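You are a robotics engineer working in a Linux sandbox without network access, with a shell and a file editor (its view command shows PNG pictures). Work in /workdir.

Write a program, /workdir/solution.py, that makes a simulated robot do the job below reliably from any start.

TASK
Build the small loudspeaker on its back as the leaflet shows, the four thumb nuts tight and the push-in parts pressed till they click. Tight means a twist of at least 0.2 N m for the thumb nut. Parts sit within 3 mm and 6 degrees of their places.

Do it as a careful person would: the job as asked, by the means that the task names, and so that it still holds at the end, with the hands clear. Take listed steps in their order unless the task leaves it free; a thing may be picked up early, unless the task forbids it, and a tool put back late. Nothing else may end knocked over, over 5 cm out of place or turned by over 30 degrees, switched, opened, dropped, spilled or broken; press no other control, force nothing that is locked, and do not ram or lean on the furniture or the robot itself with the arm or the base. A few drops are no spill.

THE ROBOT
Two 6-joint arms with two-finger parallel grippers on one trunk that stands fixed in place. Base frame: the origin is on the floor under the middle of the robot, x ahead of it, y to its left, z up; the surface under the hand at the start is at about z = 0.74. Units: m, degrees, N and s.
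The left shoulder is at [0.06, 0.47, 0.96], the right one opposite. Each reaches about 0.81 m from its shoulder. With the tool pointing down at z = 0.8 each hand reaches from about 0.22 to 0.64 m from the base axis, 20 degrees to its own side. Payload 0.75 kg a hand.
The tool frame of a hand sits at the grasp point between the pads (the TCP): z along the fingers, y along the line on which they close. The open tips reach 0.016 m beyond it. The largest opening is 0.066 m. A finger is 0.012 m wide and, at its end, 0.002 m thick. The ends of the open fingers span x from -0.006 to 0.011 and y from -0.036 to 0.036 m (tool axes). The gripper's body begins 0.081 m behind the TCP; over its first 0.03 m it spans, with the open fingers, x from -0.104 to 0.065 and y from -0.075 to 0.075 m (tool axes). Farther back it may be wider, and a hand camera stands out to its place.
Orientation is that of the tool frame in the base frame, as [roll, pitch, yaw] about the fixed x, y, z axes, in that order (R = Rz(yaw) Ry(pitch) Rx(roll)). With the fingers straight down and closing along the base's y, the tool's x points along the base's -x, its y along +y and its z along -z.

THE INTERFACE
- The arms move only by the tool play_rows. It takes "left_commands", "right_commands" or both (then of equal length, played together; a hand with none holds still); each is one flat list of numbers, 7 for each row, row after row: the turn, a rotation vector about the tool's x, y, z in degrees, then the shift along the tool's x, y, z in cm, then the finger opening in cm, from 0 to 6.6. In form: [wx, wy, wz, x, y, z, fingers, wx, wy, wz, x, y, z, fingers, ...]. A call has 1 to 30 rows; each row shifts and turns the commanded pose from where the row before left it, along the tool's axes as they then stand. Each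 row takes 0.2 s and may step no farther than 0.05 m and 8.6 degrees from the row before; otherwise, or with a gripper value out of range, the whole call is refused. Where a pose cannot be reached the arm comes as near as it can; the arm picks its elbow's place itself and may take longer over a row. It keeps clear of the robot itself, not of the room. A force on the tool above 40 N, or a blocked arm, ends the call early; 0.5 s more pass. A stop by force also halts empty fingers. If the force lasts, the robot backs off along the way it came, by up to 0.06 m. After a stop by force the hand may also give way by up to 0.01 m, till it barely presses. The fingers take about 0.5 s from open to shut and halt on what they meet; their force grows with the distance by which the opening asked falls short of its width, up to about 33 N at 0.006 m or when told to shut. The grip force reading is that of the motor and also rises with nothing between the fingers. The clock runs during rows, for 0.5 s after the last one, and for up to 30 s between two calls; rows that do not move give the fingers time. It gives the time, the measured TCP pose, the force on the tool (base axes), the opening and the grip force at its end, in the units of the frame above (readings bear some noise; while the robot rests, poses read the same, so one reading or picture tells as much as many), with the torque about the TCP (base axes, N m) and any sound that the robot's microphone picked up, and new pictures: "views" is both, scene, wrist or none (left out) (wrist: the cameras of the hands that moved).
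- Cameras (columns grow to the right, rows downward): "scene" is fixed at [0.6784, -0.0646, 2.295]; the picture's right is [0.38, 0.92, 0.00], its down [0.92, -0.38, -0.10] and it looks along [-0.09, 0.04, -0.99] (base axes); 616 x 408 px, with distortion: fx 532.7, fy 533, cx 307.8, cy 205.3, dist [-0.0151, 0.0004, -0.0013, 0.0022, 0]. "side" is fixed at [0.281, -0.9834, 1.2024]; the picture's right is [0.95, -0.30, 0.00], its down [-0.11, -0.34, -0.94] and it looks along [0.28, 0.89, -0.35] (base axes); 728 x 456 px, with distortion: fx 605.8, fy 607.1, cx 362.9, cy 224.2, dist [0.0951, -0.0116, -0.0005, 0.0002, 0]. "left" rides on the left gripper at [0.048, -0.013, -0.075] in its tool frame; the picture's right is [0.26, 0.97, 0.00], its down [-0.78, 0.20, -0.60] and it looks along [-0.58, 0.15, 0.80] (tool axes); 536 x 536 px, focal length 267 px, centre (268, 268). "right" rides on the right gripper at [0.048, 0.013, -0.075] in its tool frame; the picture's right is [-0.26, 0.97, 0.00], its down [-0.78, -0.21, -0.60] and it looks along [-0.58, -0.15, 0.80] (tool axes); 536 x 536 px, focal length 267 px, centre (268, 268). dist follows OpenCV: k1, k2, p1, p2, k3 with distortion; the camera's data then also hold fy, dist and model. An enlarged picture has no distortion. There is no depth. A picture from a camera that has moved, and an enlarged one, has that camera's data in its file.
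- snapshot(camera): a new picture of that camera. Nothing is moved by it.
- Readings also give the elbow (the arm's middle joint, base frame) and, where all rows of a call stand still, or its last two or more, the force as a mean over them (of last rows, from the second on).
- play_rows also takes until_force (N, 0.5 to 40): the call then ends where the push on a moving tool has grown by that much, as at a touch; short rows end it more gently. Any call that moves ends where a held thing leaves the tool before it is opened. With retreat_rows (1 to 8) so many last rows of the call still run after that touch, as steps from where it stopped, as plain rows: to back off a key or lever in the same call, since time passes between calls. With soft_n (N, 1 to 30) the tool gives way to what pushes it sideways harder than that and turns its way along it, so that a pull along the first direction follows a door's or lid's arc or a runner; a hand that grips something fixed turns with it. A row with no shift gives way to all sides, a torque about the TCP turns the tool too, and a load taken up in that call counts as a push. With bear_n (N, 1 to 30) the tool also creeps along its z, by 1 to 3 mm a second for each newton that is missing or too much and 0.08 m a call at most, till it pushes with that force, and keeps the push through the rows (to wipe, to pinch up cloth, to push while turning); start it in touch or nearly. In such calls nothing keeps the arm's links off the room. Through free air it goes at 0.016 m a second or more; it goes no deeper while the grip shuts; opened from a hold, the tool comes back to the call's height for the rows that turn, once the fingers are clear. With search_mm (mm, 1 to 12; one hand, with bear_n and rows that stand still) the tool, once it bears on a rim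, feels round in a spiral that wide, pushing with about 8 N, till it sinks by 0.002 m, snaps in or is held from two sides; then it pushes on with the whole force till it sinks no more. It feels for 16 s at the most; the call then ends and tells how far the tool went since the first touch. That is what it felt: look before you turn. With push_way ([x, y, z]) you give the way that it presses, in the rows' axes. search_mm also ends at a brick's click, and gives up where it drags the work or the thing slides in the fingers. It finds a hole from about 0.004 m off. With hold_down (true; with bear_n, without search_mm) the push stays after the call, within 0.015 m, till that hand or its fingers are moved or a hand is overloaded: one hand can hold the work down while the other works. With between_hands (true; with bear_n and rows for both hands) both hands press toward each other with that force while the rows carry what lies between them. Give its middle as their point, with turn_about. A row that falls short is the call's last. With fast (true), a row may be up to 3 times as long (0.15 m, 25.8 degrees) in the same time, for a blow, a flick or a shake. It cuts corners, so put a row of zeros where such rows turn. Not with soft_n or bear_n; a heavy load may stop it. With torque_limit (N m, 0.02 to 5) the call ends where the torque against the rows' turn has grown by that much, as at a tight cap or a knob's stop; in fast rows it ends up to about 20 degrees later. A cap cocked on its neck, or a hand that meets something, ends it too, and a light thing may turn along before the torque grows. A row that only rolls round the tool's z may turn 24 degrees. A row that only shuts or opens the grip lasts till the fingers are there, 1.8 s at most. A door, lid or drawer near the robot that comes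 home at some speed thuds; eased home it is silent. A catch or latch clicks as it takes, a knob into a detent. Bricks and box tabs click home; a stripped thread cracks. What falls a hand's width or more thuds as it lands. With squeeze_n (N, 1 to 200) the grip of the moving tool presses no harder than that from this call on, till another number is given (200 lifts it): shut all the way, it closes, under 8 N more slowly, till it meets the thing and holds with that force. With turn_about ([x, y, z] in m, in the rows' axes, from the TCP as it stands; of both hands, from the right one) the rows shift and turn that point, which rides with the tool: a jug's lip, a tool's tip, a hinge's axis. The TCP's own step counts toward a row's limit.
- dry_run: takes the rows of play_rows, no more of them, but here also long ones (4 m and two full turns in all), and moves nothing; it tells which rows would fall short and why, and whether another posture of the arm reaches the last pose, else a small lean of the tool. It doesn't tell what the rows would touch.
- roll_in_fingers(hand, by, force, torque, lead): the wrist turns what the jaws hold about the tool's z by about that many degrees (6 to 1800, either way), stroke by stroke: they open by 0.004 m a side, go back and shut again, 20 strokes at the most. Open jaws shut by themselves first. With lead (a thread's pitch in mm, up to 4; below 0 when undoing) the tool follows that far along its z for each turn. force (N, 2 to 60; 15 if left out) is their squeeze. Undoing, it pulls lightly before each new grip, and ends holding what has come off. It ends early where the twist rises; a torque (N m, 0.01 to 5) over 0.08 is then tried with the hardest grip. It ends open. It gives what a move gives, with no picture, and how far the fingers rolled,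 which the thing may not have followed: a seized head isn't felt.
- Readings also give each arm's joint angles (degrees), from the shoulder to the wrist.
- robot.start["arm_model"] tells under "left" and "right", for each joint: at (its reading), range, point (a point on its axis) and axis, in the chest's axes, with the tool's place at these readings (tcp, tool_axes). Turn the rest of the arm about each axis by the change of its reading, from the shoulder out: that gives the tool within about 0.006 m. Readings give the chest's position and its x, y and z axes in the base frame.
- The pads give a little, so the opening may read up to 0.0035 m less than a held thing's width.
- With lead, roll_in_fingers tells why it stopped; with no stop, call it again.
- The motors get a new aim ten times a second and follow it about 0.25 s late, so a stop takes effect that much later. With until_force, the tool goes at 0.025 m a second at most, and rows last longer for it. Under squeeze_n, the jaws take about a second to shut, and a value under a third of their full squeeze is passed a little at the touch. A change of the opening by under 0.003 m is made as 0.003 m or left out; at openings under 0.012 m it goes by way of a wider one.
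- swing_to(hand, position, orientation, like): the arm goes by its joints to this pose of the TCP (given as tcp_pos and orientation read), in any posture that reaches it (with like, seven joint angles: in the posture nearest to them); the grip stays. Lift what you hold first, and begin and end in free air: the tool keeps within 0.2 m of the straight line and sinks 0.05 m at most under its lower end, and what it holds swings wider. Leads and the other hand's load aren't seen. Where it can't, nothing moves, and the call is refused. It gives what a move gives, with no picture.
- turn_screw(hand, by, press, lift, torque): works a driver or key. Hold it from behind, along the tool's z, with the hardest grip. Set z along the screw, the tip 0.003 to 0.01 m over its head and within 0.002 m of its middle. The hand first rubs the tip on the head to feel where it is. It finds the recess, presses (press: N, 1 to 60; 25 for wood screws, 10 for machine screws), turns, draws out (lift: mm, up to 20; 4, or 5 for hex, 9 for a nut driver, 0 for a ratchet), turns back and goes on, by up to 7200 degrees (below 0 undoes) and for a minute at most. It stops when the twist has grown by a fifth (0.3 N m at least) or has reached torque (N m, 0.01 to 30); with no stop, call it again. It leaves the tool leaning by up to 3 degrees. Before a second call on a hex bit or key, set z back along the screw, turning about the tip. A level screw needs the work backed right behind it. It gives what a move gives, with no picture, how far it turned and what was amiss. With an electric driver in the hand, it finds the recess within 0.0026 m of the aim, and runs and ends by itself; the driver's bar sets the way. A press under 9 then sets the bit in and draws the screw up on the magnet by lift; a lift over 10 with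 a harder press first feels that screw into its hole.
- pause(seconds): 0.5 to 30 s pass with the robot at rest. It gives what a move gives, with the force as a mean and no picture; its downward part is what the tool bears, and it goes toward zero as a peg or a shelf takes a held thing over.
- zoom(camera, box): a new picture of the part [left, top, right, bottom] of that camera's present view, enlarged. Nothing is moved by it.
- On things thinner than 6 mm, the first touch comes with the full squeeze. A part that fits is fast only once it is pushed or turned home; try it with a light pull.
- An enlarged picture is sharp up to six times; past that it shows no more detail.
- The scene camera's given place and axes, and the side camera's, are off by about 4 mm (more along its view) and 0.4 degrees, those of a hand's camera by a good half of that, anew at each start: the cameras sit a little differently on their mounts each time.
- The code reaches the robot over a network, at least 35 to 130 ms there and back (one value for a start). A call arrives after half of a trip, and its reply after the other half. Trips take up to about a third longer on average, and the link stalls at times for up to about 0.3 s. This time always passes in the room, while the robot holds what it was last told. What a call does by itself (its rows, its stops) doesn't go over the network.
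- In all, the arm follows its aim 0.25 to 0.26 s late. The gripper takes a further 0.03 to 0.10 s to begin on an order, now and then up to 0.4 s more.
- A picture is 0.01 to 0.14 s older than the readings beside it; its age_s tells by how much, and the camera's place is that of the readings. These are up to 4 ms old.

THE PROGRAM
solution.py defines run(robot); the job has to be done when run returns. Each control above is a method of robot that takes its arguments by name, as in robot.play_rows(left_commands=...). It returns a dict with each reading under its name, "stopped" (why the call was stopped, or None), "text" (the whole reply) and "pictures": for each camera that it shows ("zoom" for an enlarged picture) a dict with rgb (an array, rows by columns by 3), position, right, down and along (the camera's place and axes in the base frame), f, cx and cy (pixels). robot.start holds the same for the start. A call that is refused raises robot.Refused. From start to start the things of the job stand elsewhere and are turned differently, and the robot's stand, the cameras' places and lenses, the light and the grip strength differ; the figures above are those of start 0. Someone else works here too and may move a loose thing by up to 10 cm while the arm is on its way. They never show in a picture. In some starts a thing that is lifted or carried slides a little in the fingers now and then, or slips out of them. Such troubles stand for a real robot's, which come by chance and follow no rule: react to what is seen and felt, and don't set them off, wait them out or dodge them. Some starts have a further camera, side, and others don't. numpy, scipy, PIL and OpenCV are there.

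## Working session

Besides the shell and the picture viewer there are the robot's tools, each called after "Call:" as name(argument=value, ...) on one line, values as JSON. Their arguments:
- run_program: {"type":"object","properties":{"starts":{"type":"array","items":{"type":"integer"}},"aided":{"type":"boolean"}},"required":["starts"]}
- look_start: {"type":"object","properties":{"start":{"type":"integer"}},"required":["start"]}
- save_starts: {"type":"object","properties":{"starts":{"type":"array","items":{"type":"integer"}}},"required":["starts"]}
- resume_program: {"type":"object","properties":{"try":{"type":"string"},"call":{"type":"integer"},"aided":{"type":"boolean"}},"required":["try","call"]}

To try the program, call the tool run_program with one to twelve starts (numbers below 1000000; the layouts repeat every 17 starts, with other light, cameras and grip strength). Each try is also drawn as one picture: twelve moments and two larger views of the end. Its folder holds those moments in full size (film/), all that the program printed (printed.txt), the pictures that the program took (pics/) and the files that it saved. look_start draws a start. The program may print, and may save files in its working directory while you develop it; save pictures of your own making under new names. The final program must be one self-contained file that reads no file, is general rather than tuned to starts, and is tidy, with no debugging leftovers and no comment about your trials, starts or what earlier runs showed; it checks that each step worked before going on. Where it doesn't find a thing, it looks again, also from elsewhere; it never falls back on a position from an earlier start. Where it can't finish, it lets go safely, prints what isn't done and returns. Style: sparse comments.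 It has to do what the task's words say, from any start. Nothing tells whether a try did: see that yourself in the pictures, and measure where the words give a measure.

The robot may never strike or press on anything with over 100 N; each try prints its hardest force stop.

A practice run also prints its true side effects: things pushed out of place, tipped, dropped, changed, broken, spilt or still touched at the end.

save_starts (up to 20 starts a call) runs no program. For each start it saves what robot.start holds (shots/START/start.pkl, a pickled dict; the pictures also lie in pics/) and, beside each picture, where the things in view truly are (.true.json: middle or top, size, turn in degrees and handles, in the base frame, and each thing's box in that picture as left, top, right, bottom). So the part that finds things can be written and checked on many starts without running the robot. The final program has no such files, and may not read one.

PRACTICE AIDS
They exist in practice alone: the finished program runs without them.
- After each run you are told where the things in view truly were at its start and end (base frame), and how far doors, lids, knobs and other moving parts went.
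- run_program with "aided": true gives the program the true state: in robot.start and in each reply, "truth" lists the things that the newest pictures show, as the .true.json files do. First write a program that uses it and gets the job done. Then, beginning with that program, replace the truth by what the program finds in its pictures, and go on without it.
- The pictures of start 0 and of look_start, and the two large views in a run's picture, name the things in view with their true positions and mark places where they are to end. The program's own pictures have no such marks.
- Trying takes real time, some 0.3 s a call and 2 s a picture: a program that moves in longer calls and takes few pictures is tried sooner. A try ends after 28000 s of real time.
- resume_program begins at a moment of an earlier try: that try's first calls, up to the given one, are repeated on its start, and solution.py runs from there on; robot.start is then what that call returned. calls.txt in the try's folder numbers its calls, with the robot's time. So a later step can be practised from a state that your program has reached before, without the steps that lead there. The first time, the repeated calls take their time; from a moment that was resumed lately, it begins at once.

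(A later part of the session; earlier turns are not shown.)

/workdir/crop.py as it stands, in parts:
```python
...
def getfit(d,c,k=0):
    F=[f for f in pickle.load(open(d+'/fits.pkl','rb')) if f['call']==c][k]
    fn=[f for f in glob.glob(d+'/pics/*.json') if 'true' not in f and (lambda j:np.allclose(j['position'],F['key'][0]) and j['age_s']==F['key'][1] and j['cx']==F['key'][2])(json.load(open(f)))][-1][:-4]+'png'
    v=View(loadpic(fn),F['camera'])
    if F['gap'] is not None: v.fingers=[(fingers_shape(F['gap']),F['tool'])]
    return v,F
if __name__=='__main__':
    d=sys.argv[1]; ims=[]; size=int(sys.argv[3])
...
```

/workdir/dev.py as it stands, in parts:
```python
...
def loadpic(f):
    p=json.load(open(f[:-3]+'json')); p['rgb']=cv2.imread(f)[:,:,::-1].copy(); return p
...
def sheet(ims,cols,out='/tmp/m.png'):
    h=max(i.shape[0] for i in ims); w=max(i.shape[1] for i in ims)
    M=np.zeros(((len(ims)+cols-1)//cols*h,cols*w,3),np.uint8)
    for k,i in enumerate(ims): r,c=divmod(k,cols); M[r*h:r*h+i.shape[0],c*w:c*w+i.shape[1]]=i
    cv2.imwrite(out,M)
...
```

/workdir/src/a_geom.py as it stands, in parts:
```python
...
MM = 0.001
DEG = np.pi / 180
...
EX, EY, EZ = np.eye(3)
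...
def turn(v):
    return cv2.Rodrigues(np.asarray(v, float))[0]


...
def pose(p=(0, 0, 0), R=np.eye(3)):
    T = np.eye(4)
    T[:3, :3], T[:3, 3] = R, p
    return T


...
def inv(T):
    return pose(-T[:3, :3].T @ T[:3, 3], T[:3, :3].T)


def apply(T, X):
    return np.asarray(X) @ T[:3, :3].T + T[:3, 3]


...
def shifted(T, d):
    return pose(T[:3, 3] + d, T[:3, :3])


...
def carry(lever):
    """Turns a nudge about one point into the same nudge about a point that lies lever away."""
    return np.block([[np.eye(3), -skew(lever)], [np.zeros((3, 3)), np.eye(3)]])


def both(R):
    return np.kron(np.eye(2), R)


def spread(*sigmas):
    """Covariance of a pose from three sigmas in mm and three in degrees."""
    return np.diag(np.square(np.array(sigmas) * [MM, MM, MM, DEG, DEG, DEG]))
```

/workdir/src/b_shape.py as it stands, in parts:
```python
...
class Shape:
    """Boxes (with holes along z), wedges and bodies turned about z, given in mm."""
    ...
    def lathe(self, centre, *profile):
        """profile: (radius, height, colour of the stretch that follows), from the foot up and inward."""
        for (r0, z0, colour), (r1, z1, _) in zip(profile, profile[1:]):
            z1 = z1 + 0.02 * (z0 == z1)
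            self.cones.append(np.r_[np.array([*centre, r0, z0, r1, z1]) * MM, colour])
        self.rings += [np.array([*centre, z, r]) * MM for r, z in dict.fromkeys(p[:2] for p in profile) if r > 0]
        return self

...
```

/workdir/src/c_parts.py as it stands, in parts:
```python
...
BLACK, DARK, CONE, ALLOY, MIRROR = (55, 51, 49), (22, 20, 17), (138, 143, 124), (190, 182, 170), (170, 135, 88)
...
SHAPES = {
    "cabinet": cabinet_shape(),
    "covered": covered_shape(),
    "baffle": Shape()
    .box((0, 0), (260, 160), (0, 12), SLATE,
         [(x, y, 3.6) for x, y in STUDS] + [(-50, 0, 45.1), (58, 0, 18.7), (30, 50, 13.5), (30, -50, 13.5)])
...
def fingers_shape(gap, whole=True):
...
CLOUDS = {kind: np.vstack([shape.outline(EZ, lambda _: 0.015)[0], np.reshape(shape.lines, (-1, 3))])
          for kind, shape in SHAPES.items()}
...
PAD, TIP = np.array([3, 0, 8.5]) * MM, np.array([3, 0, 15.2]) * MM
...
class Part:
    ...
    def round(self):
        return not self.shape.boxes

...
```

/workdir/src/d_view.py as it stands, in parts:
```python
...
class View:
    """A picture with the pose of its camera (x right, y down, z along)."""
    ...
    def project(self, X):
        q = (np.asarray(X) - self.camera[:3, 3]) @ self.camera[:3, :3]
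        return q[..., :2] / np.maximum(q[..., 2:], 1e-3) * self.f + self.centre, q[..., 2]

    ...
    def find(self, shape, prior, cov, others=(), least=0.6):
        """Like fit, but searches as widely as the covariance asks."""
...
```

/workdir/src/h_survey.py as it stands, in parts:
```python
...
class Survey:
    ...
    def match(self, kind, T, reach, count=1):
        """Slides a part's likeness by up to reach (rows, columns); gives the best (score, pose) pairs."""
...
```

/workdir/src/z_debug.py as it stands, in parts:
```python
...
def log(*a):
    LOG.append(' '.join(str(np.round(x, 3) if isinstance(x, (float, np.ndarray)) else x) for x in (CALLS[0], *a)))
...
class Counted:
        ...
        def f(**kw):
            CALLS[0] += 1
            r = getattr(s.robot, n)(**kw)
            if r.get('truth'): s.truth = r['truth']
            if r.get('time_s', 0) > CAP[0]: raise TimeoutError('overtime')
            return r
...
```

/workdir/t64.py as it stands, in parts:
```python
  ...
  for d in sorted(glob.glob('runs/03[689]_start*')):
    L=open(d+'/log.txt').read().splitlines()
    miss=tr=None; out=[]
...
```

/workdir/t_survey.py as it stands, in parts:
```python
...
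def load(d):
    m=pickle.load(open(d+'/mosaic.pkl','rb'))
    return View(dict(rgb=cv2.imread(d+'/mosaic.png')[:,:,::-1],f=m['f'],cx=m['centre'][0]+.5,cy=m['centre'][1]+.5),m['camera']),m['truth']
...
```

```bash
cd /workdir; for d in runs/03[6789]_start*; do grep -H -A1 "SLID" $d/log.txt | grep -v "^--" | paste - - | grep tweeter | sed 's#runs/##g; s#/log.txt##g' | cut -c1-170; done; cat dev.py | head -60
```

```text
036_start105:424 SLID [7.5 11.9 2.7] [27.0 -16.6 -1.8]	036_start105-424 hold tweeter [-12.   -0.2  34.7] [ 0.523  0.006 -0.853]
036_start105:426 SLID [0.6 -1.9 -4.0] [-3.7 -3.1 0.0]	036_start105-426 hold tweeter [-13.   -1.7  38.8] [ 0.497  0.086 -0.863]
036_start115:488 SLID [0.6 1.1 -5.1] [1.9 -0.6 0.1]	036_start115-488 hold tweeter [ 3.3  0.1 42.6] [ 0.032 -0.009 -0.999]
036_start118:59 SLID [-1.2 -1.4 3.3] [-0.2 0.0 0.0]	036_start118-59 hold tweeter [ 3.6 -0.3 34.2] [-0.002  0.01  -1.   ]
036_start120:474 SLID [-0.3 -1.3 0.7] [-2.3 3.6 -0.2]	036_start120-474 hold tweeter [ 2.1 -0.6 35.6] [ 0.034  0.07  -0.997]
037_start134:576 SLID [-1.6 1.1 1.1] [3.0 2.7 -0.3]	037_start134-576 hold tweeter [-0.8  1.2 36.9] [ 0.131 -0.053 -0.99 ]
037_start135:577 SLID [-0.9 -1.3 3.0] [0.5 -0.3 0.0]	037_start135-577 hold tweeter [ 4.3 -0.  35.8] [ 0.009  0.    -1.   ]
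037_start136:46 SLID [0.2 4.8 0.5] [3.4 -0.4 -0.5]	037_start136-46 hold tweeter [-1.3  2.4 38.4] [ 0.054 -0.025 -0.998]
037_start138:595 SLID [1.4 0.3 -2.3] [3.1 -3.2 0.2]	037_start138-595 fit 188 tweeter q 0.64 n 164 [3.8 5.2 -2.5] [7.3 -4.5 0.4]
038_start124:404 SLID [-1.4 -1.2 3.1] [-0.6 -0.1 0.0]	038_start124-404 hold tweeter [ 4.5 -0.1 34.7] [-0.006  0.005 -1.   ]
038_start144:411 SLID [2.4 1.2 -1.0] [2.7 -4.4 -0.1]	038_start144-411 hold tweeter [ 0.5 -1.5 38.5] [ 0.08   0.041 -0.996]
038_start145:435 SLID [-0.6 -4.6 -3.4] [-5.1 3.3 -0.9]	038_start145-435 hold tweeter [-1.4 -0.7 39.5] [ 0.086  0.061 -0.994]
038_start148:414 SLID [-0.6 -1.8 3.6] [0.4 -0.6 0.1]	038_start148-414 hold tweeter [ 5.9 -0.4 34.3] [ 0.012  0.007 -1.   ]
039_start162:432 SLID [-0.9 -6.0 -5.7] [-4.7 4.2 -1.3]	039_start162-432 hold tweeter [-2.9 -0.9 44. ] [ 0.085  0.072 -0.994]
import pickle,json,glob,os,sys,time
for f in sorted(glob.glob('/workdir/src/[a-z]_*.py')): exec(open(f).read())
np.set_printoptions(precision=2, suppress=True, linewidth=200)
KIND={'speaker cabinet':'cabinet','damping block':'block','speaker baffle':'baffle','crossover board':'board','thumb nut':'nut','woofer':'woofer','tweeter':'tweeter','bass vent':'vent','level knob':'knob'}
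def loadpic(f):
    p=json.load(open(f[:-3]+'json')); p['rgb']=cv2.imread(f)[:,:,::-1].copy(); return p
def truepose(t):
    k=KIND[t['name']]; c=np.array(t['centre'])
    if k=='vent' and t['tilt']>45:
        R=turn(EZ*(t['yaw']+180)*DEG)@turn(EY*t['tilt']*DEG); return pose(c-R[:,2]*.0255,R)
    return flat_pose(c[0],c[1],c[2]-t['size'][2]/2 if k=='baffle' else t['foot_top_z'][0],t['yaw']*DEG)
def draw(v,items,scale=1,crop=None):
    im=cv2.resize(v.rgb.astype(np.uint8)[:,:,::-1],None,fx=scale,fy=scale,interpolation=cv2.INTER_CUBIC).copy()
    U=[]
    for shape,T,others in items:
        P,n,st=v.edges(shape,T,others)
        if len(P)==0: continue
        uv=v.project(apply(T,P))[0]; pl,di=v.candidates(uv,n,st,3,.7); ok=((np.abs(pl)<1.2)*di).max(1)>.2
        U.append((uv+.5)*scale)
        for u,o in zip((uv+.5)*scale-.5,ok): cv2.circle(im,tuple(int(x) for x in u*16),14,(0,255,0) if o else (255,0,255),-1,cv2.LINE_AA,4)
    if crop and not U: return cv2.resize(im,(crop,crop))
    if crop and U:
        U=np.vstack(U); c=(U.min(0)+U.max(0))/2; w=np.ptp(U,axis=0).max()*.6+10
        s=crop/2/w; im=cv2.warpAffine(im,np.array([[s,0,crop/2-s*c[0]],[0,s,crop/2-s*c[1]]]),(crop,crop),flags=cv2.INTER_AREA)
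    return im
def sheet(ims,cols,out='/tmp/m.png'):
    h=max(i.shape[0] for i in ims); w=max(i.shape[1] for i in ims)
    M=np.zeros(((len(ims)+cols-1)//cols*h,cols*w,3),np.uint8)
    for k,i in enumerate(ims): r,c=divmod(k,cols); M[r*h:r*h+i.shape[0],c*w:c*w+i.shape[1]]=i
    cv2.imwrite(out,M)
def tcp(r,h): return pose(r[h+'_tcp_pos'],Rotation.from_euler('xyz',r[h+'_orientation'],degrees=True).as_matrix())
def run_views(d):
    """yield (index, camera name, picture, last reading)"""
    L=pickle.load(open(d+'/log.pkl','rb')); fs=sorted(glob.glob(d+'/pics/*.png')); last=L[0][2]
    J={f:json.load(open(f[:-3]+'json')) for f in fs}
    for i,(n,kw,r) in enumerate(L):
        if 'left_tcp_pos' in r: last=r
        for c,p in r['pictures'].items():
            for f in fs:
                if f.endswith(c+'.png') and np.allclose(J[f]['position'],p['position']) and J[f]['cx']==p['cx'] and J[f]['age_s']==p['age_s']:
                    yield i,kw.get('camera',c),f,last,L[0][2]; break
from scipy.spatial import cKDTree
def bundle(kind,views,poses,cov,iters=(5,5,4,3,2,2),fixed=(),priors=None):
    par=dict(PAR[kind]); keys=[k for k in par if k not in fixed]; par0=dict(par); priors=priors or list(poses)
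    for reach in iters:
        s=make(kind,par); S=[make(kind,{**par,k:par[k]+1e-3}) for k in keys]
        Hs=np.eye(len(keys))*.05; gs=np.array([par0[k]-par[k] for k in keys])*.05; Q=[]
        for i,v in enumerate(views):
            F=v.fit(s,priors[i],cov,start=poses[i],reach=4); T=poses[i]=F.pose; Q.append(F.quality)
            P,n,st=v.edges(s,T)
            if len(P)<8: continue
            X=apply(T,P); pl,di=v.candidates(v.project(X)[0],n,st,int(reach*v.zoom+1),.7*v.zoom**.5)
            vote=di/(1+(pl/(reach*.5*v.zoom))**2)**2; k=vote.argmax(1); rows=np.arange(len(P)); miss=pl[rows,k]; w=vote[rows,k]
            J=v.jacobian(X,T[:3,3],n); eye=apply(inv(T),v.camera[:3,3]); pit=lambda p:4.0*norm(p-eye)/v.f
            idx=cKDTree(s.outline(eye,pit)[0]).query(P)[1]; N0=len(s.outline(eye,pit)[0])
            K=[]
            for s2 in S:
                O=s2.outline(eye,pit)[0]; dP=(O[idx] if len(O)==N0 else O[cKDTree(O).query(P)[1]])-P
                dP[np.linalg.norm(dP,axis=1)>5e-6]=0
                K.append(((dP/1e-3)@T[:3,:3].T*J[:,:3]).sum(1))
```

```bash
cd /workdir; cat > t65.py <<'EOF'
exec(open('/workdir/crop.py').read().split("if __name__")[0])
ims=[]
for d,c in (('038_start124',404),('038_start144',411),('038_start145',435),('038_start148',414),('039_start162',432),('036_start115',488),('039_start152',490),('039_start158',442)):
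    try: v,F=getfit('runs/'+d,c,0)
    except Exception as e: print(d,c,e); continue
    print(d,F['kind'],F['quality'])
    uv=np.clip(v.project(apply(F["prior"],CLOUDS[F["kind"]]))[0],0,v.size); c0=(uv.min(0)+uv.max(0))/2; w=min(np.ptp(uv,axis=0).max()*.55,268); size=420; s=size/2/w
    im=cv2.warpAffine((255*(v.rgb[:,:,::-1]/255)**.9).astype(np.uint8),np.array([[s,0,size/2-s*c0[0]],[0,s,size/2-s*c0[1]]]),(size,size),flags=cv2.INTER_CUBIC); ims.append(im.copy())
sheet(ims,4)
EOF
python3 t65.py
```

```text
038_start124 tweeter 0.6355926171513503
038_start144 tweeter 0.7088527779077639
038_start145 tweeter 0.5979620811727193
038_start148 tweeter 0.6648679704989309
039_start162 tweeter 0.5651404651657681
036_start115 tweeter 0.7228260869565217
039_start152 tweeter 0.8549327342089404
039_start158 tweeter 0.9451407013437378
```

View /tmp/m.png

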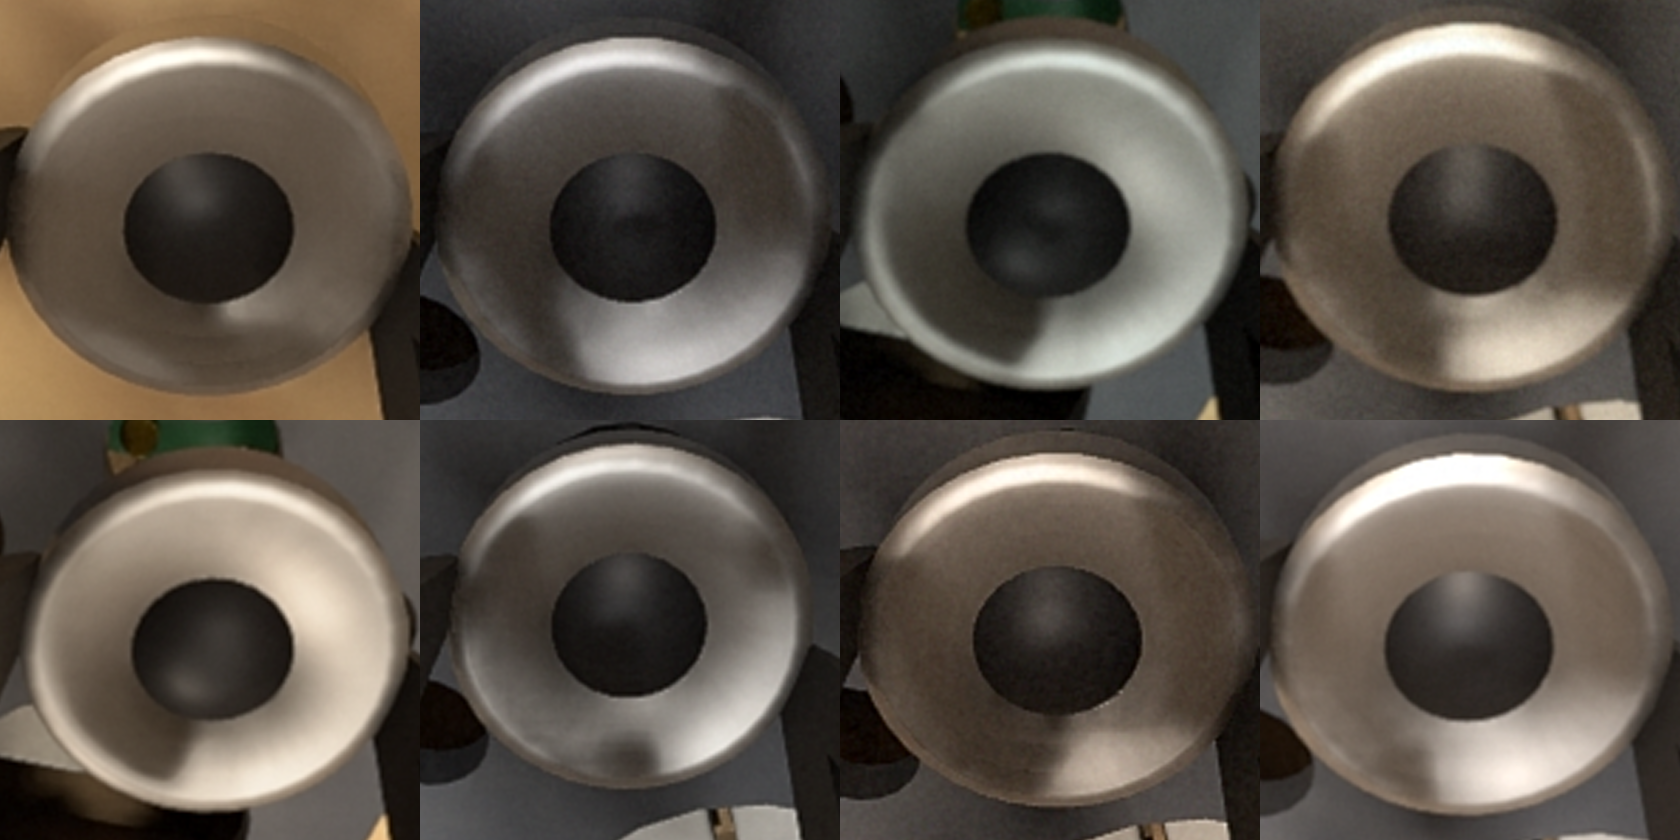

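```bash
cd /workdir; cat > t66.py <<'EOF'
"""see_load on all saved views of a held part, old against new model"""
exec(open('/workdir/crop.py').read().split("if __name__")[0])
import copy,re
def held(d,kind):
    FS=pickle.load(open(d+'/fits.pkl','rb')); L=open(d+'/log.txt').read().splitlines()
    calls=sorted({int(l.split()[0]) for l in L if re.match(r'\d+ hold '+kind,l)}); grips=[int(l.split()[0]) for l in L if 'GRIP '+kind in l]
    js={f:json.load(open(f)) for f in glob.glob(d+'/pics/*.json') if 'true' not in f}
    for c in calls:
        F=[f for f in FS if f['call']==c and f['kind']==kind][0]
        fn=[f for f,j in js.items() if np.allclose(j['position'],F['key'][0]) and j['age_s']==F['key'][1] and j['cx']==F['key'][2]][-1][:-4]+'png'
        yield c,max(g for g in grips if g<c),F,loadpic(fn)
def see_load(view,shape,tool,taken,others,sp):
    expected=tool@taken; pads,axes=apply(tool,PAD),tool[:3,:3]; A=carry(expected[:3,3]-pads)@both(axes); s=''
    fit=view.find(shape,expected,A@spread(1.2,.5,1,1,1.5,1)@A.T,others,.5); q0=fit.quality
    for sink,swivel in ((0,0),(.005,0),(0,10),(0,-10),(0,22),(0,-22)):
        if fit.quality<(.5 if swivel else .75):
            guess=pose(pads-EZ*sink,turn(axes[:,1]*swivel*DEG))@shifted(expected,-pads)
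            slid=view.find(shape,guess,A@sp@A.T,others)
            if slid.quality*min(1,1.1*slid.count/(fit.count+1))>max(fit.quality+.12,.55): fit,taken,s=slid,inv(tool)@slid.pose,'S'
    return fit,taken,q0,s
if __name__=='__main__':
    data=[]
    for d in sorted(glob.glob('runs/03[6789]_start*')):
        for x in held(d,sys.argv[1]): data.append((d[5:],*x))
    pickle.dump(data,open(f'/tmp/held_{sys.argv[1]}.pkl','wb')); print(len(data))
EOF
time python3 t66.py tweeter
cat > t67.py <<'EOF'
exec(open('/workdir/t66.py').read().split("if __name__=='__main__':\n    data")[0])
data=pickle.load(open('/tmp/held_tweeter.pkl','rb'))
old=SHAPES['tweeter']; res={}
for n in (0,2,3):
    sh=copy.deepcopy(old); sh.rings+=[r for r in old.rings if abs(r[3]-.0106)<1e-6]*n; SHAPES['tweeter']=sh
    last=None; R=[]
    for d,c,g,F,p in data:
        if (d,g)!=last: taken=inv(F['tool'])@F['prior']; last=(d,g)
        v=View(p,F['camera']); v.fingers=[(fingers_shape(F['gap']),F['tool'])]
        fit,taken,q0,s=see_load(v,sh,F['tool'],taken,[(SHAPES[k],T) for k,T in F['others']],spread(4,.8,4,3,8,3))
        R.append((d,g,c,q0,fit.quality,s,inv(F['tool'])@fit.pose))
    res[n]=R
    print('n',n,'mean q',np.mean([r[3] for r in R]),'low',np.percentile([r[3] for r in R],[2,10]))
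    sd=[]
    for key in dict.fromkeys((r[0],r[1]) for r in R):
        H=np.array([r[6][:3,3] for r in R if (r[0],r[1])==key])*1000
        if len(H)>2: sd.append(np.ptp(H,axis=0))
    print(' spread median',np.median(sd,0),'90%',np.percentile(sd,90,axis=0))
    for r in R:
        if r[5]: print('  ',r[0],r[2],round(r[3],2),round(r[4],2),r[6][:3,3]*1000,r[6][:3,2])
pickle.dump(res,open('/tmp/res.pkl','wb'))
EOF
time python3 t67.py
```

```text
276
n 0 mean q 0.7751394364025599 low [0.56 0.62]
 spread median [0.93 0.4  1.08] 90% [2.9  1.29 3.97]
   036_start105 424 0.4 0.74 [-12.    -0.25  34.68] [ 0.52  0.01 -0.85]
   036_start105 426 0.56 0.72 [-12.98  -1.74  38.79] [ 0.5   0.09 -0.86]
   036_start112 432 0.56 0.73 [-2.96 -1.43 43.82] [ 0.06  0.08 -1.  ]
   036_start115 486 0.53 0.75 [ 5.76 -1.82 43.88] [-0.05  0.06 -1.  ]
   036_start118 59 0.68 0.86 [ 3.63 -0.26 34.19] [-0.    0.01 -1.  ]
   036_start120 474 0.69 0.84 [ 2.14 -0.58 35.57] [ 0.03  0.07 -1.  ]
   037_start134 576 0.67 0.81 [-0.79  1.18 36.92] [ 0.13 -0.05 -0.99]
   037_start135 577 0.6 0.87 [ 4.29 -0.03 35.83] [ 0.01  0.   -1.  ]
   037_start136 46 0.46 0.65 [-1.33  2.35 38.37] [ 0.05 -0.03 -1.  ]
   037_start138 595 0.6 0.75 [ 1.1  -0.81 40.97] [ 0.08  0.01 -1.  ]
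   038_start124 404 0.64 0.85 [ 4.46 -0.15 34.69] [-0.01  0.01 -1.  ]
   038_start144 411 0.71 0.84 [ 0.48 -1.47 38.55] [ 0.08  0.04 -1.  ]
   038_start145 435 0.6 0.78 [-1.44 -0.74 39.51] [ 0.09  0.06 -0.99]
   038_start148 414 0.66 0.91 [ 5.92 -0.42 34.27] [ 0.01  0.01 -1.  ]
   039_start162 432 0.57 0.78 [-2.92 -0.88 43.97] [ 0.08  0.07 -0.99]
n 2 mean q 0.8301703841379129 low [0.56 0.65]
 spread median [0.4  0.24 0.31] 90% [1.72 0.48 3.22]
   036_start105 424 0.41 0.79 [-11.42   0.34  34.7 ] [ 0.5  -0.02 -0.86]
   036_start115 486 0.7 0.84 [ 4.2   0.13 43.07] [ 0.   -0.01 -1.  ]
   037_start134 576 0.62 0.88 [-0.49 -0.07 35.48] [ 0.18  0.   -0.98]
   037_start135 573 0.67 0.88 [ 4.87 -0.19 35.16] [-0.  0. -1.]
   037_start136 46 0.59 0.94 [ 5.19  0.05 31.42] [ 0. -0. -1.]
   037_start138 593 0.59 0.83 [-3.71  0.11 39.58] [ 0.25 -0.01 -0.97]
n 3 mean q 0.8509208689843395 low [0.56 0.7 ]
 spread median [0.34 0.2  0.24] 90% [1.48 0.39 3.  ]
   036_start105 424 0.43 0.74 [-7.29 -0.03 35.25] [ 0.36 -0.   -0.93]
   036_start115 486 0.74 0.86 [ 4.12  0.08 43.08] [ 0. -0. -1.]
   036_start119 46 0.49 0.81 [ 5.06 -0.09 28.79] [-0.01 -0.   -1.  ]
   037_start131 656 0.53 0.86 [ 4.75  0.17 34.55] [ 0.02 -0.01 -1.  ]
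   037_start133 425 0.59 0.83 [ 3.99 -1.17 34.32] [ 0.02  0.04 -1.  ]
   037_start134 573 0.63 0.86 [-0.27 -0.1  35.17] [ 0.18  0.   -0.98]
   037_start135 568 0.6 0.89 [ 5.18 -0.   35.3 ] [-0. -0. -1.]
   037_start136 46 0.58 0.94 [ 5.12  0.01 31.28] [ 0.01 -0.   -1.  ]
   037_start138 593 0.59 0.85 [-3.6   0.11 39.34] [ 0.25 -0.01 -0.97]
real	0m12.511s
user	0m5.738s
sys	0m1.215s

real	1m45.800s
user	1m42.000s
sys	0m3.142s
```

```bash
cd /workdir; cat > t68.py <<'EOF'
exec(open('/workdir/t66.py').read().split("if __name__=='__main__':\n    data")[0])
data=pickle.load(open('/tmp/held_tweeter.pkl','rb'))
TR={}
for d in {x[0] for x in data}:
    for l in open(f'runs/{d}/log.txt'):
        m=re.match(r'(\d+) TRUTH tweeter \[(.*?)\] \S+ (\S+)',l)
        if m: TR[d,int(m[1])]=np.array(m[2].split(','),float),float(m[3])
def model(rd,zd,n,rr=24.7):
    sh=Shape().lathe((0, 0), (18.2, 0, MIRROR), (18.2, 30, ALLOY), (rr, 30, ALLOY), (rr, 30.5, ALLOY),(22.5, 32, ALLOY), (rd, zd, BLACK), (0, zd+1.7, None))
    sh.rings+=[r for r in sh.rings if abs(r[3]-rd*MM)<1e-6]*n; return sh
for par in eval(sys.argv[1]):
    sh=SHAPES['tweeter']=model(*par); last=None; E=[];Q=[];S=0
    for d,c,g,F,p in data:
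        if (d,g)!=last: taken=inv(F['tool'])@F['prior']; last=(d,g)
        v=View(p,F['camera']); v.fingers=[(fingers_shape(F['gap']),F['tool'])]
        fit,taken,q0,s=see_load(v,sh,F['tool'],taken,[(SHAPES[k],T) for k,T in F['others']],spread(4,.8,4,3,8,3)); S+=bool(s)
        Q.append(fit.quality)
        if (d,c) in TR and TR[d,c][1]<4: E.append(np.r_[(apply(fit.pose,EZ*.016)-TR[d,c][0])@F['tool'][:3,:3]*1000,(inv(F['tool'])@fit.pose)[:2,2]/DEG])
    E=np.array(E); print(par,'q %.3f'%np.mean(Q),'slid',S,len(E),'bias',np.median(E,0),'sd',E.std(0),flush=True)
EOF
(python3 t68.py "[(10.6,27,0),(10.6,27,2),(10.9,27,2),(10.6,28,2)]" & python3 t68.py "[(10.3,27,2),(10.6,26,2),(10.9,28,2),(10.6,27,2,25)]"; wait)
```

```text
(10.6, 27, 0) q 0.786 slid 15 142 bias [-0.47 -0.63 -1.95  0.64  0.07] sd [2.68 2.11 1.66 2.69 1.  ]
(10.6, 27, 2) q 0.836 slid 6 142 bias [-0.   -0.7  -2.41  0.83 -0.09] sd [2.74 2.1  0.81 2.56 0.32]
(10.3, 27, 2) q 0.626 slid 13 142 bias [-0.59 -0.64 -2.22  1.1  -0.19] sd [2.82 2.15 1.53 2.95 0.68]
(10.9, 27, 2) q 0.851 slid 9 142 bias [-0.58 -0.5  -1.83  1.06 -0.09] sd [2.75 2.1  0.9  2.38 0.48]
(10.6, 28, 2) q 0.816 slid 10 142 bias [-0.05 -0.73 -1.83  0.59  0.05] sd [2.78 2.12 0.84 1.67 0.35]
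(10.6, 26, 2) q 0.701 slid 15 142 bias [-0.23 -0.37 -3.05  1.4  -0.23] sd [2.79 2.08 1.23 2.61 0.7 ]
(10.9, 28, 2) q 0.791 slid 13 142 bias [-0.16 -0.64 -0.94  0.28 -0.06] sd [2.77 2.11 0.88 2.09 0.33]
(10.6, 27, 2, 25) q 0.806 slid 7 142 bias [-0.56 -0.5  -1.69  0.58 -0.11] sd [2.73 2.07 0.99 1.94 0.44]
```

```bash
cd /workdir; python3 - <<'EOF'
s=open('t68.py').read()
s=s.replace("        if m: TR[d,int(m[1])]=np.array(m[2].split(','),float),float(m[3])","        if m: TR[d,int(m[1])]=np.array(m[2].split(','),float),float(m[3]); lastc=int(m[1])\n        if 'FED tweeter' in l: LAST.add((d,lastc))").replace("TR={}","TR={}; LAST=set()").replace("if (d,c) in TR and","if (d,c) in LAST and")
open('t68.py','w').write(s)
EOF
(python3 t68.py "[(10.6,27,0),(10.6,27,2),(10.75,27.3,2)]" & python3 t68.py "[(10.75,27,2),(10.6,27.4,2),(10.75,27.3,3)]"; wait)
```

```text
(10.75, 27, 2) q 0.850 slid 6 37 bias [-0.08 -0.19 -2.35  0.67 -0.01] sd [2.71 1.88 0.73 1.25 0.29]
(10.6, 27, 0) q 0.786 slid 15 37 bias [-0.06 -0.22 -2.2   0.6   0.13] sd [2.61 1.88 1.43 1.43 0.82]
(10.6, 27.4, 2) q 0.844 slid 8 37 bias [ 0.15 -0.25 -2.37  0.49  0.04] sd [2.73 1.88 0.78 1.27 0.24]
(10.6, 27, 2) q 0.836 slid 6 37 bias [ 0.11 -0.22 -2.44  0.61 -0.05] sd [2.71 1.87 0.82 1.14 0.26]
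(10.75, 27.3, 3) q 0.873 slid 5 37 bias [-0.08 -0.18 -2.14  0.75  0.03] sd [2.71 1.88 0.72 1.28 0.29]
(10.75, 27.3, 2) q 0.854 slid 5 37 bias [-0.08 -0.19 -2.11  0.78  0.02] sd [2.71 1.88 0.72 1.31 0.29]
```

```bash
cd /workdir; cat src/h_survey.py; cat ed.py
```

```text
# ---------------------------------------------------------------- finding the parts

AREA = np.array([[0.17, -0.76], [0.95, 0.72]])
# Largest first: how many there are of each part, and by which angles it may lie tipped.
STOCK = {"baffle": (1, [0]), "woofer": (1, [0]), "board": (1, [0]), "vent": (2, [85, 0]), "tweeter": (1, [0]),
         "block": (2, [0]), "nut": (4, [0]), "knob": (1, [0])}
LEAST_WORTH = {"block": 1.12, "vent": 1.1, "nut": 0.85}
GLARES, SHADES = (0, (90, 110, 70), (100, 145, 190)), (0, (-85, -60, 0))


def flattened(tiles, eye, area):
    """Views from one place, joined into one that looks straight down, 1 mm to a pixel."""
    size = np.round((area[1] - area[0])[::-1] / MM).astype(int)
    centre = (area[1] - eye[:2])[::-1] / MM
    view = View({"rgb": np.zeros((*size[::-1], 3)), "f": (eye[2] - TABLE) / MM, "cx": centre[0], "cy": centre[1]},
                pose(eye, np.array([-EY, -EX, -EZ]).T))
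    ground = view.on_plane(np.indices(size).T.reshape(-1, 2), TABLE)
    total, weight = np.zeros_like(view.rgb), np.full(view.rgb.shape[:2], 1e-6, np.float32)
    for tile in tiles:
        at = np.float32(tile.project(ground)[0]).reshape(*weight.shape, 2)
        share = np.clip(np.minimum(at, tile.size - 1 - at).min(2), 0, 12)
        total += cv2.remap(tile.rgb, at, None, cv2.INTER_LINEAR) * share[..., None]
        weight += share
    view.rgb = total / weight[..., None]
    return view


def overhead_view(robot, correction):
    """The whole table, from enlarged pictures of the scene camera."""
    whole = View(robot.start["pictures"]["scene"])
    eye = whole.camera[:3, 3] + correction[:3]
    ground = np.array([(x, y, TABLE) for x in np.linspace(*AREA[:, 0], 60) for y in np.linspace(*AREA[:, 1], 110)])
    uv = whole.project(ground)[0]
    low, high = np.maximum(uv.min(0) - 4, 0).astype(int), np.minimum(uv.max(0) + 4, whole.size).astype(int)
    magnify = norm(eye - ground.mean(0)) / whole.f / (1.15 * MM)
    cuts = [np.linspace(a, b, int(np.ceil((b - a) * magnify / n)) + 1) for a, b, n in zip(low, high, whole.size)]
    tiles = []
    for (left, right), (top, bottom) in itertools.product(*(zip(c, c[1:]) for c in cuts)):
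        if ((uv > (left, top)) & (uv < (right, bottom))).all(1).mean() > 0.002:
            box = np.clip([left - 4, top - 4, right + 4, bottom + 4], 0, np.tile(whole.size, 2)).astype(int)
            picture = robot.zoom(camera="scene", box=box.tolist())["pictures"]["zoom"]
            tiles.append(View(picture, nudged(camera_pose(picture), correction)))
    return flattened(tiles, eye, AREA)


def resting(kind, tilt, height=0.0):
    """The pose of a part that rests with its middle above the origin, tipped by this angle."""
    T = pose(R=turn(EY * tilt * DEG))
    X = apply(T, CLOUDS[kind])
    return shifted(T, np.r_[-(X.min(0) + X.max(0))[:2] / 2, TABLE + height - X[:, 2].min()])


def settled(T, supports):
    """The baffle's pose where it comes down flat or leaning on the table and on these points."""
    flat = flat_pose(*T[:2, 3], TABLE, bearing(T[:3, 0]))
    half, X = CLOUDS["baffle"][:, :2].max(0), apply(inv(flat), supports)
    X = np.vstack([X[(np.abs(X[:, :2]) < half).all(1)], np.c_[CORNERS * half, np.zeros(4)]])
    a, b, c = linprog(EZ, -np.c_[X[:, :2], np.ones(len(X))], -X[:, 2], bounds=(None, None)).x
    return flat @ pose(EZ * c, turn_onto(EZ, np.array([-a, -b, 1])))


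def tones(ratio):
    """Lightness and two hues of colours that are given as multiples of the table's."""
    mix = np.float32([[0.33, 0.33, 0.33], [2.2, -2.2, 0], [0.7, 0.7, -1.4]])
    return np.log(np.clip(ratio, 0.12, None), dtype=np.float32) @ mix.T


class Survey:
    """Finds parts in a flattened view by matching their likenesses, then their edges."""

    def __init__(self, view):
        self.view = view
        small = np.log(view.rgb[::4, ::4] + 4)
        middle = small[small.shape[0] // 4:, small.shape[1] // 8:-small.shape[1] // 8]
        middle = middle[middle[..., 0] > middle[..., 2] + 0.25]
        wood = np.median(middle - middle.mean(1, keepdims=True), axis=0)
        woody = np.linalg.norm(small - small.mean(2, keepdims=True) - wood, axis=2) < 0.16
        woody = np.float32(woody & (small.mean(2) > np.median(middle.mean(1)) - 0.5))[..., None]
        ground = sum(w * cv2.GaussianBlur(np.dstack([small * woody, woody]), (0, 0), s) for s, w in ((7, 1), (35, 0.02)))
        ground = cv2.resize(np.exp(ground[..., :3] / (ground[..., 3:] + 1e-9)), tuple(view.size))
        self.tones = tones((view.rgb + 4) / ground)
        self.woody = cv2.resize(woody, tuple(view.size))
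        self.maps = {cell: cv2.blur(self.tones, (cell, cell))[::cell, ::cell].copy() for cell in (1, 2, 4)}
        self.explained = np.zeros(view.rgb.shape[:2], np.uint8)

    def pixels(self, kind, T):
        return outline_of(self.view.project(apply(T, CLOUDS[kind]))[0])

    def match(self, kind, T, reach, count=1):
        """Slides a part's likeness by up to reach (rows, columns); gives the best (score, pose) pairs."""
        uv = self.pixels(kind, T)
        cell = 4 if np.ptp(uv, axis=0).max() > 200 else 2 if kind not in ("nut", "knob") else 1
        low, high = ((uv.min(0) - 6) // cell).astype(int), ((uv.max(0) + 6) // cell).astype(int) + 2
        grid = np.indices(high - low).T
        colour = self.view.render((grid + low).reshape(-1, 2) * cell, [(SHAPES[kind], T)])[1]
        margin = np.array(reach[::-1]) // cell
        frame = np.float32([[1, 0, margin[0] - low[0]], [0, 1, margin[1] - low[1]]])
        patch = cv2.warpAffine(self.maps[cell], frame, tuple(high - low + 2 * margin), flags=cv2.INTER_NEAREST)
        power = cv2.matchTemplate(patch ** 2, np.ones((*grid.shape[:2], 3), np.float32), cv2.TM_CCORR)
        brass, score = np.linalg.norm(colour - BRASS, axis=1, keepdims=True) < 20, 0
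        for glare in (0,) if kind != "nut" else GLARES if abs(T[2, 2]) > 0.9 else SHADES:
            likeness = cv2.GaussianBlur(tones((colour + brass * glare) / WOOD).reshape(*grid.shape[:2], 3), (0, 0), 0.6)
            own = (likeness ** 2).sum()
            cross = cv2.matchTemplate(patch, likeness, cv2.TM_CCORR)
            score = np.maximum(score, cross / np.sqrt((power + 0.1 * own) * own / 1.1))
        nearness = (self.view.camera[2, 3] - apply(T, CLOUDS[kind].mean(0))[2]) / self.view.f
        found = []
        for _ in range(count):
            _, best, _, at = cv2.minMaxLoc(score)
            du, dv = (at - margin) * cell * nearness
            found.append((best, shifted(T, (-dv, -du, 0))))
            cv2.circle(score, at, int(max(high - low) * 0.5), 0, -1)
        return found

    def plausible(self, kind, T):
        """Whether a part would lie here on bare table, clear of what has been found already."""
        body, ring = np.zeros((2, *self.explained.shape), np.uint8)
        corners = np.int32(self.pixels(kind, T))
        cv2.polylines(ring, [corners], True, 1, 50)
        cv2.fillConvexPoly(body, corners, 1)
        ring = (ring > body) & (self.explained == 0)
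        return body.any() and ring.any() and self.explained[body > 0].mean() < 0.45 and self.woody[ring].mean() > 0.45

    def candidates(self, kind, rest, count):
        span = 0 if abs(rest[2, 2]) > 0.99 and not SHAPES[kind].boxes else 180 if kind == "block" else 360
        step = 10 if kind in ("cabinet", "baffle") else 20
        (width, height), found, tried, places = self.view.size, [], [], []
        strips = self.view.on_plane([(width * k / 6, height / 2) for k in (1, 3, 5)], TABLE)
        for (x, y, _), yaw in itertools.product(strips, range(0, span + (not span), step)):
            T = flat_pose(x, y, 0, yaw * DEG) @ rest
            found += self.match(kind, T, (height // 2 - 24, width // 6 + 12), 2 * count + (2 if span else 8))
        for score, T in sorted(found, key=lambda f: -f[0]):
            place = T @ inv(rest)
            if score > 0.3 and len(places) < 2 * count + 2 and all(norm(place[:3, 3] - p) > 0.025 for p in tried):
                tried.append(place[:3, 3])
                if self.plausible(kind, T):
                    places.append(place)
        return [self.refine(kind, place, rest, span) for place in places]

    def refine(self, kind, place, rest, span):
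        """The best pose near a place, with its worth; a part's two ends are told apart here."""
        results = []
        for flip in (0, 180) if span == 360 else (0,):
            score, T = max((self.match(kind, place @ flat_pose(0, 0, 0, (flip + a) * DEG) @ rest, (16, 16))[0]
                            for a in ((-10, -5, 0, 5, 10) if span else (0,))), key=lambda f: f[0])
            cov = spread(4, 4, 4, 3, 3, 3) if kind == "baffle" else spread(3, 3, 0.3, 0.2, 0.2, 4)
            fit = self.view.fit(SHAPES[kind], T, cov, reach=8 if SHAPES[kind].boxes else 4)
            results.append((score + 0.5 * fit.quality, fit.pose))
        log("cand", kind, results[0][1][:2, 3], [np.round(r[0], 2) for r in results])  #D
        return max(results, key=lambda r: r[0])

    def explain(self, part):
        """Takes a known part out of the picture, so that it does not disturb the search for its neighbours."""
        corners = self.pixels(part.kind, part.pose)
        cv2.fillConvexPoly(self.explained, np.int32(corners), 1)
        for cell, image in self.maps.items():
            cv2.fillConvexPoly(image, np.int32(np.round(corners / cell)), 0)

    def find(self, kind, count, tilts, height=0.0):
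        found = [pair for tilt in tilts for pair in self.candidates(kind, resting(kind, tilt, height), count)]
        parts = []
        for worth, T in sorted(found, key=lambda f: -f[0]):
            if worth > LEAST_WORTH.get(kind, 1.0) and len(parts) < count and self.plausible(kind, T):
                parts.append(Part(kind, T))
                self.explain(parts[-1])
                log("found", kind, T[:3, 3], T[:3, 2], round(worth, 2))  #D
        return parts

    def find_leaning(self, lost, parts):
        """Finds the baffle near where it fell, among the parts that lay there before."""
        supports = np.vstack([apply(p.pose, p.cloud) for p in parts if p.kind != "baffle"])
        steps, guesses = np.linspace(-0.1, 0.1, 6), []
        for x, y, yaw in itertools.product(steps, steps, range(-30, 31, 10)):
            guesses += self.match("baffle", settled(lost.pose @ flat_pose(x, y, 0, yaw * DEG), supports), (24, 24))
        others = [(p.shape, p.pose) for p in parts if p.kind == "cabinet"]
        fit = max((self.view.fit(lost.shape, T, spread(8, 8, 10, 7, 7, 5), others, reach=16)
                   for _, T in sorted(guesses, key=lambda g: -g[0])[:10]), key=lambda f: f.quality)
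        log("LEANING", fit.quality, fit.pose[:3, 3], fit.pose[:3, 2])  #D
        return [Part("baffle", fit.pose)] * (fit.quality > 0.55)

    def find_fallen(self, kind, places, parts, seat):
        """Finds a part that has come down on other things near these places, but not at this seat."""
        view, bodies, seen = self.view, [(p.shape, p.pose) for p in parts], cv2.blur(self.tones, (2, 2))[::2, ::2]
        grid, size = np.indices(seen.shape[1::-1]).T * 2, CLOUDS[kind][:, 0].max() / MM
        near = (np.linalg.norm(grid[:, :, None] - view.project(np.array(places))[0], axis=3) < 170).any(2)
        depth, colour, _ = view.render(grid[near], bodies)
        gain, height = np.zeros(near.shape, np.float32), np.full(near.shape, TABLE)
        height[near] = np.where(depth > 0, np.maximum(view.camera[2, 3] - depth, TABLE), TABLE)
        known, own = (np.linalg.norm(seen[near] - tones(np.divide(c, WOOD)), axis=1) for c in (colour, TINT[kind]))
        gain[near] = np.clip(known - 1.2 * own, 0, 0.6) * (depth > 0) * (colour.max(1) > max(BLACK))
        for part in (p for p in parts if p.kind in (kind, "nut")):
            cv2.circle(gain, np.int32(view.project(part.middle)[0] / 2), int(part.cloud[:, 0].max() / MM * 0.65), 0, -1)
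        self.gain = gain  #D
        gain, found = cv2.GaussianBlur(gain, (0, 0), size / 4), []
        for _ in range(3):
            _, best, _, (u, v) = cv2.minMaxLoc(gain)
            cv2.circle(gain, (u, v), int(size * 0.9), 0, -1)
            under = height[np.linalg.norm(grid - grid[v, u], axis=2) < 0.8 * size]
            middle = view.on_plane(grid[v, u], np.percentile(under, 70) + CLOUDS[kind][:, 2].mean())[0]
            if best > 0.05 and norm((middle - seat)[:2]) > 0.016:
                fit = view.find_tumbled(kind, middle, bodies)
                log("FALLEN", kind, best, fit.quality, middle, fit.pose[:3, 3], fit.pose[:3, 2])  #D
                part = Part(kind, fit.pose)
                if all(norm((part.middle - p.middle)[:2]) > 1.2 * size * MM for p in parts if p.kind in (kind, "nut")):
                    found.append((fit.quality + best, part))
        return [part for worth, part in sorted(found, key=lambda f: -f[0])[:1] if worth > 0.85]

    def clutter(self):
        """Points on the table that show edges of other things."""
        smooth = cv2.GaussianBlur(self.tones[..., 0], (0, 0), 1.5)
        known = cv2.dilate(self.explained, cv2.getStructuringElement(cv2.MORPH_ELLIPSE, (41, 41)))
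        _, labels, stats, _ = cv2.connectedComponentsWithStats(np.uint8((np.hypot(*np.gradient(smooth)) > 0.025) > known))
        edges = (labels > 0) & (stats[labels, cv2.CC_STAT_AREA] > 120)
        return self.view.on_plane(np.argwhere(edges[::2, ::2])[:, ::-1] * 2, TABLE)[:, :2]
def sub(f,a,b,n=1):
    s=open(f).read(); assert s.count(a)>=1,(f,a); assert n!=1 or s.count(a)==1,(f,a,s.count(a)); open(f,'w').write(s.replace(a,b))
def between(f,a,b,new):
    s=open(f).read(); i=s.index(a); j=s.index(b,i+1) if b else len(s); open(f,'w').write(s[:i]+new+s[j:])
A,B,C,D,F,G,H,J,Z=['/workdir/src/%s.py'%n for n in('a_geom','b_shape','c_parts','d_view','f_arm','g_plan','h_survey','j_job','z_debug')]
```

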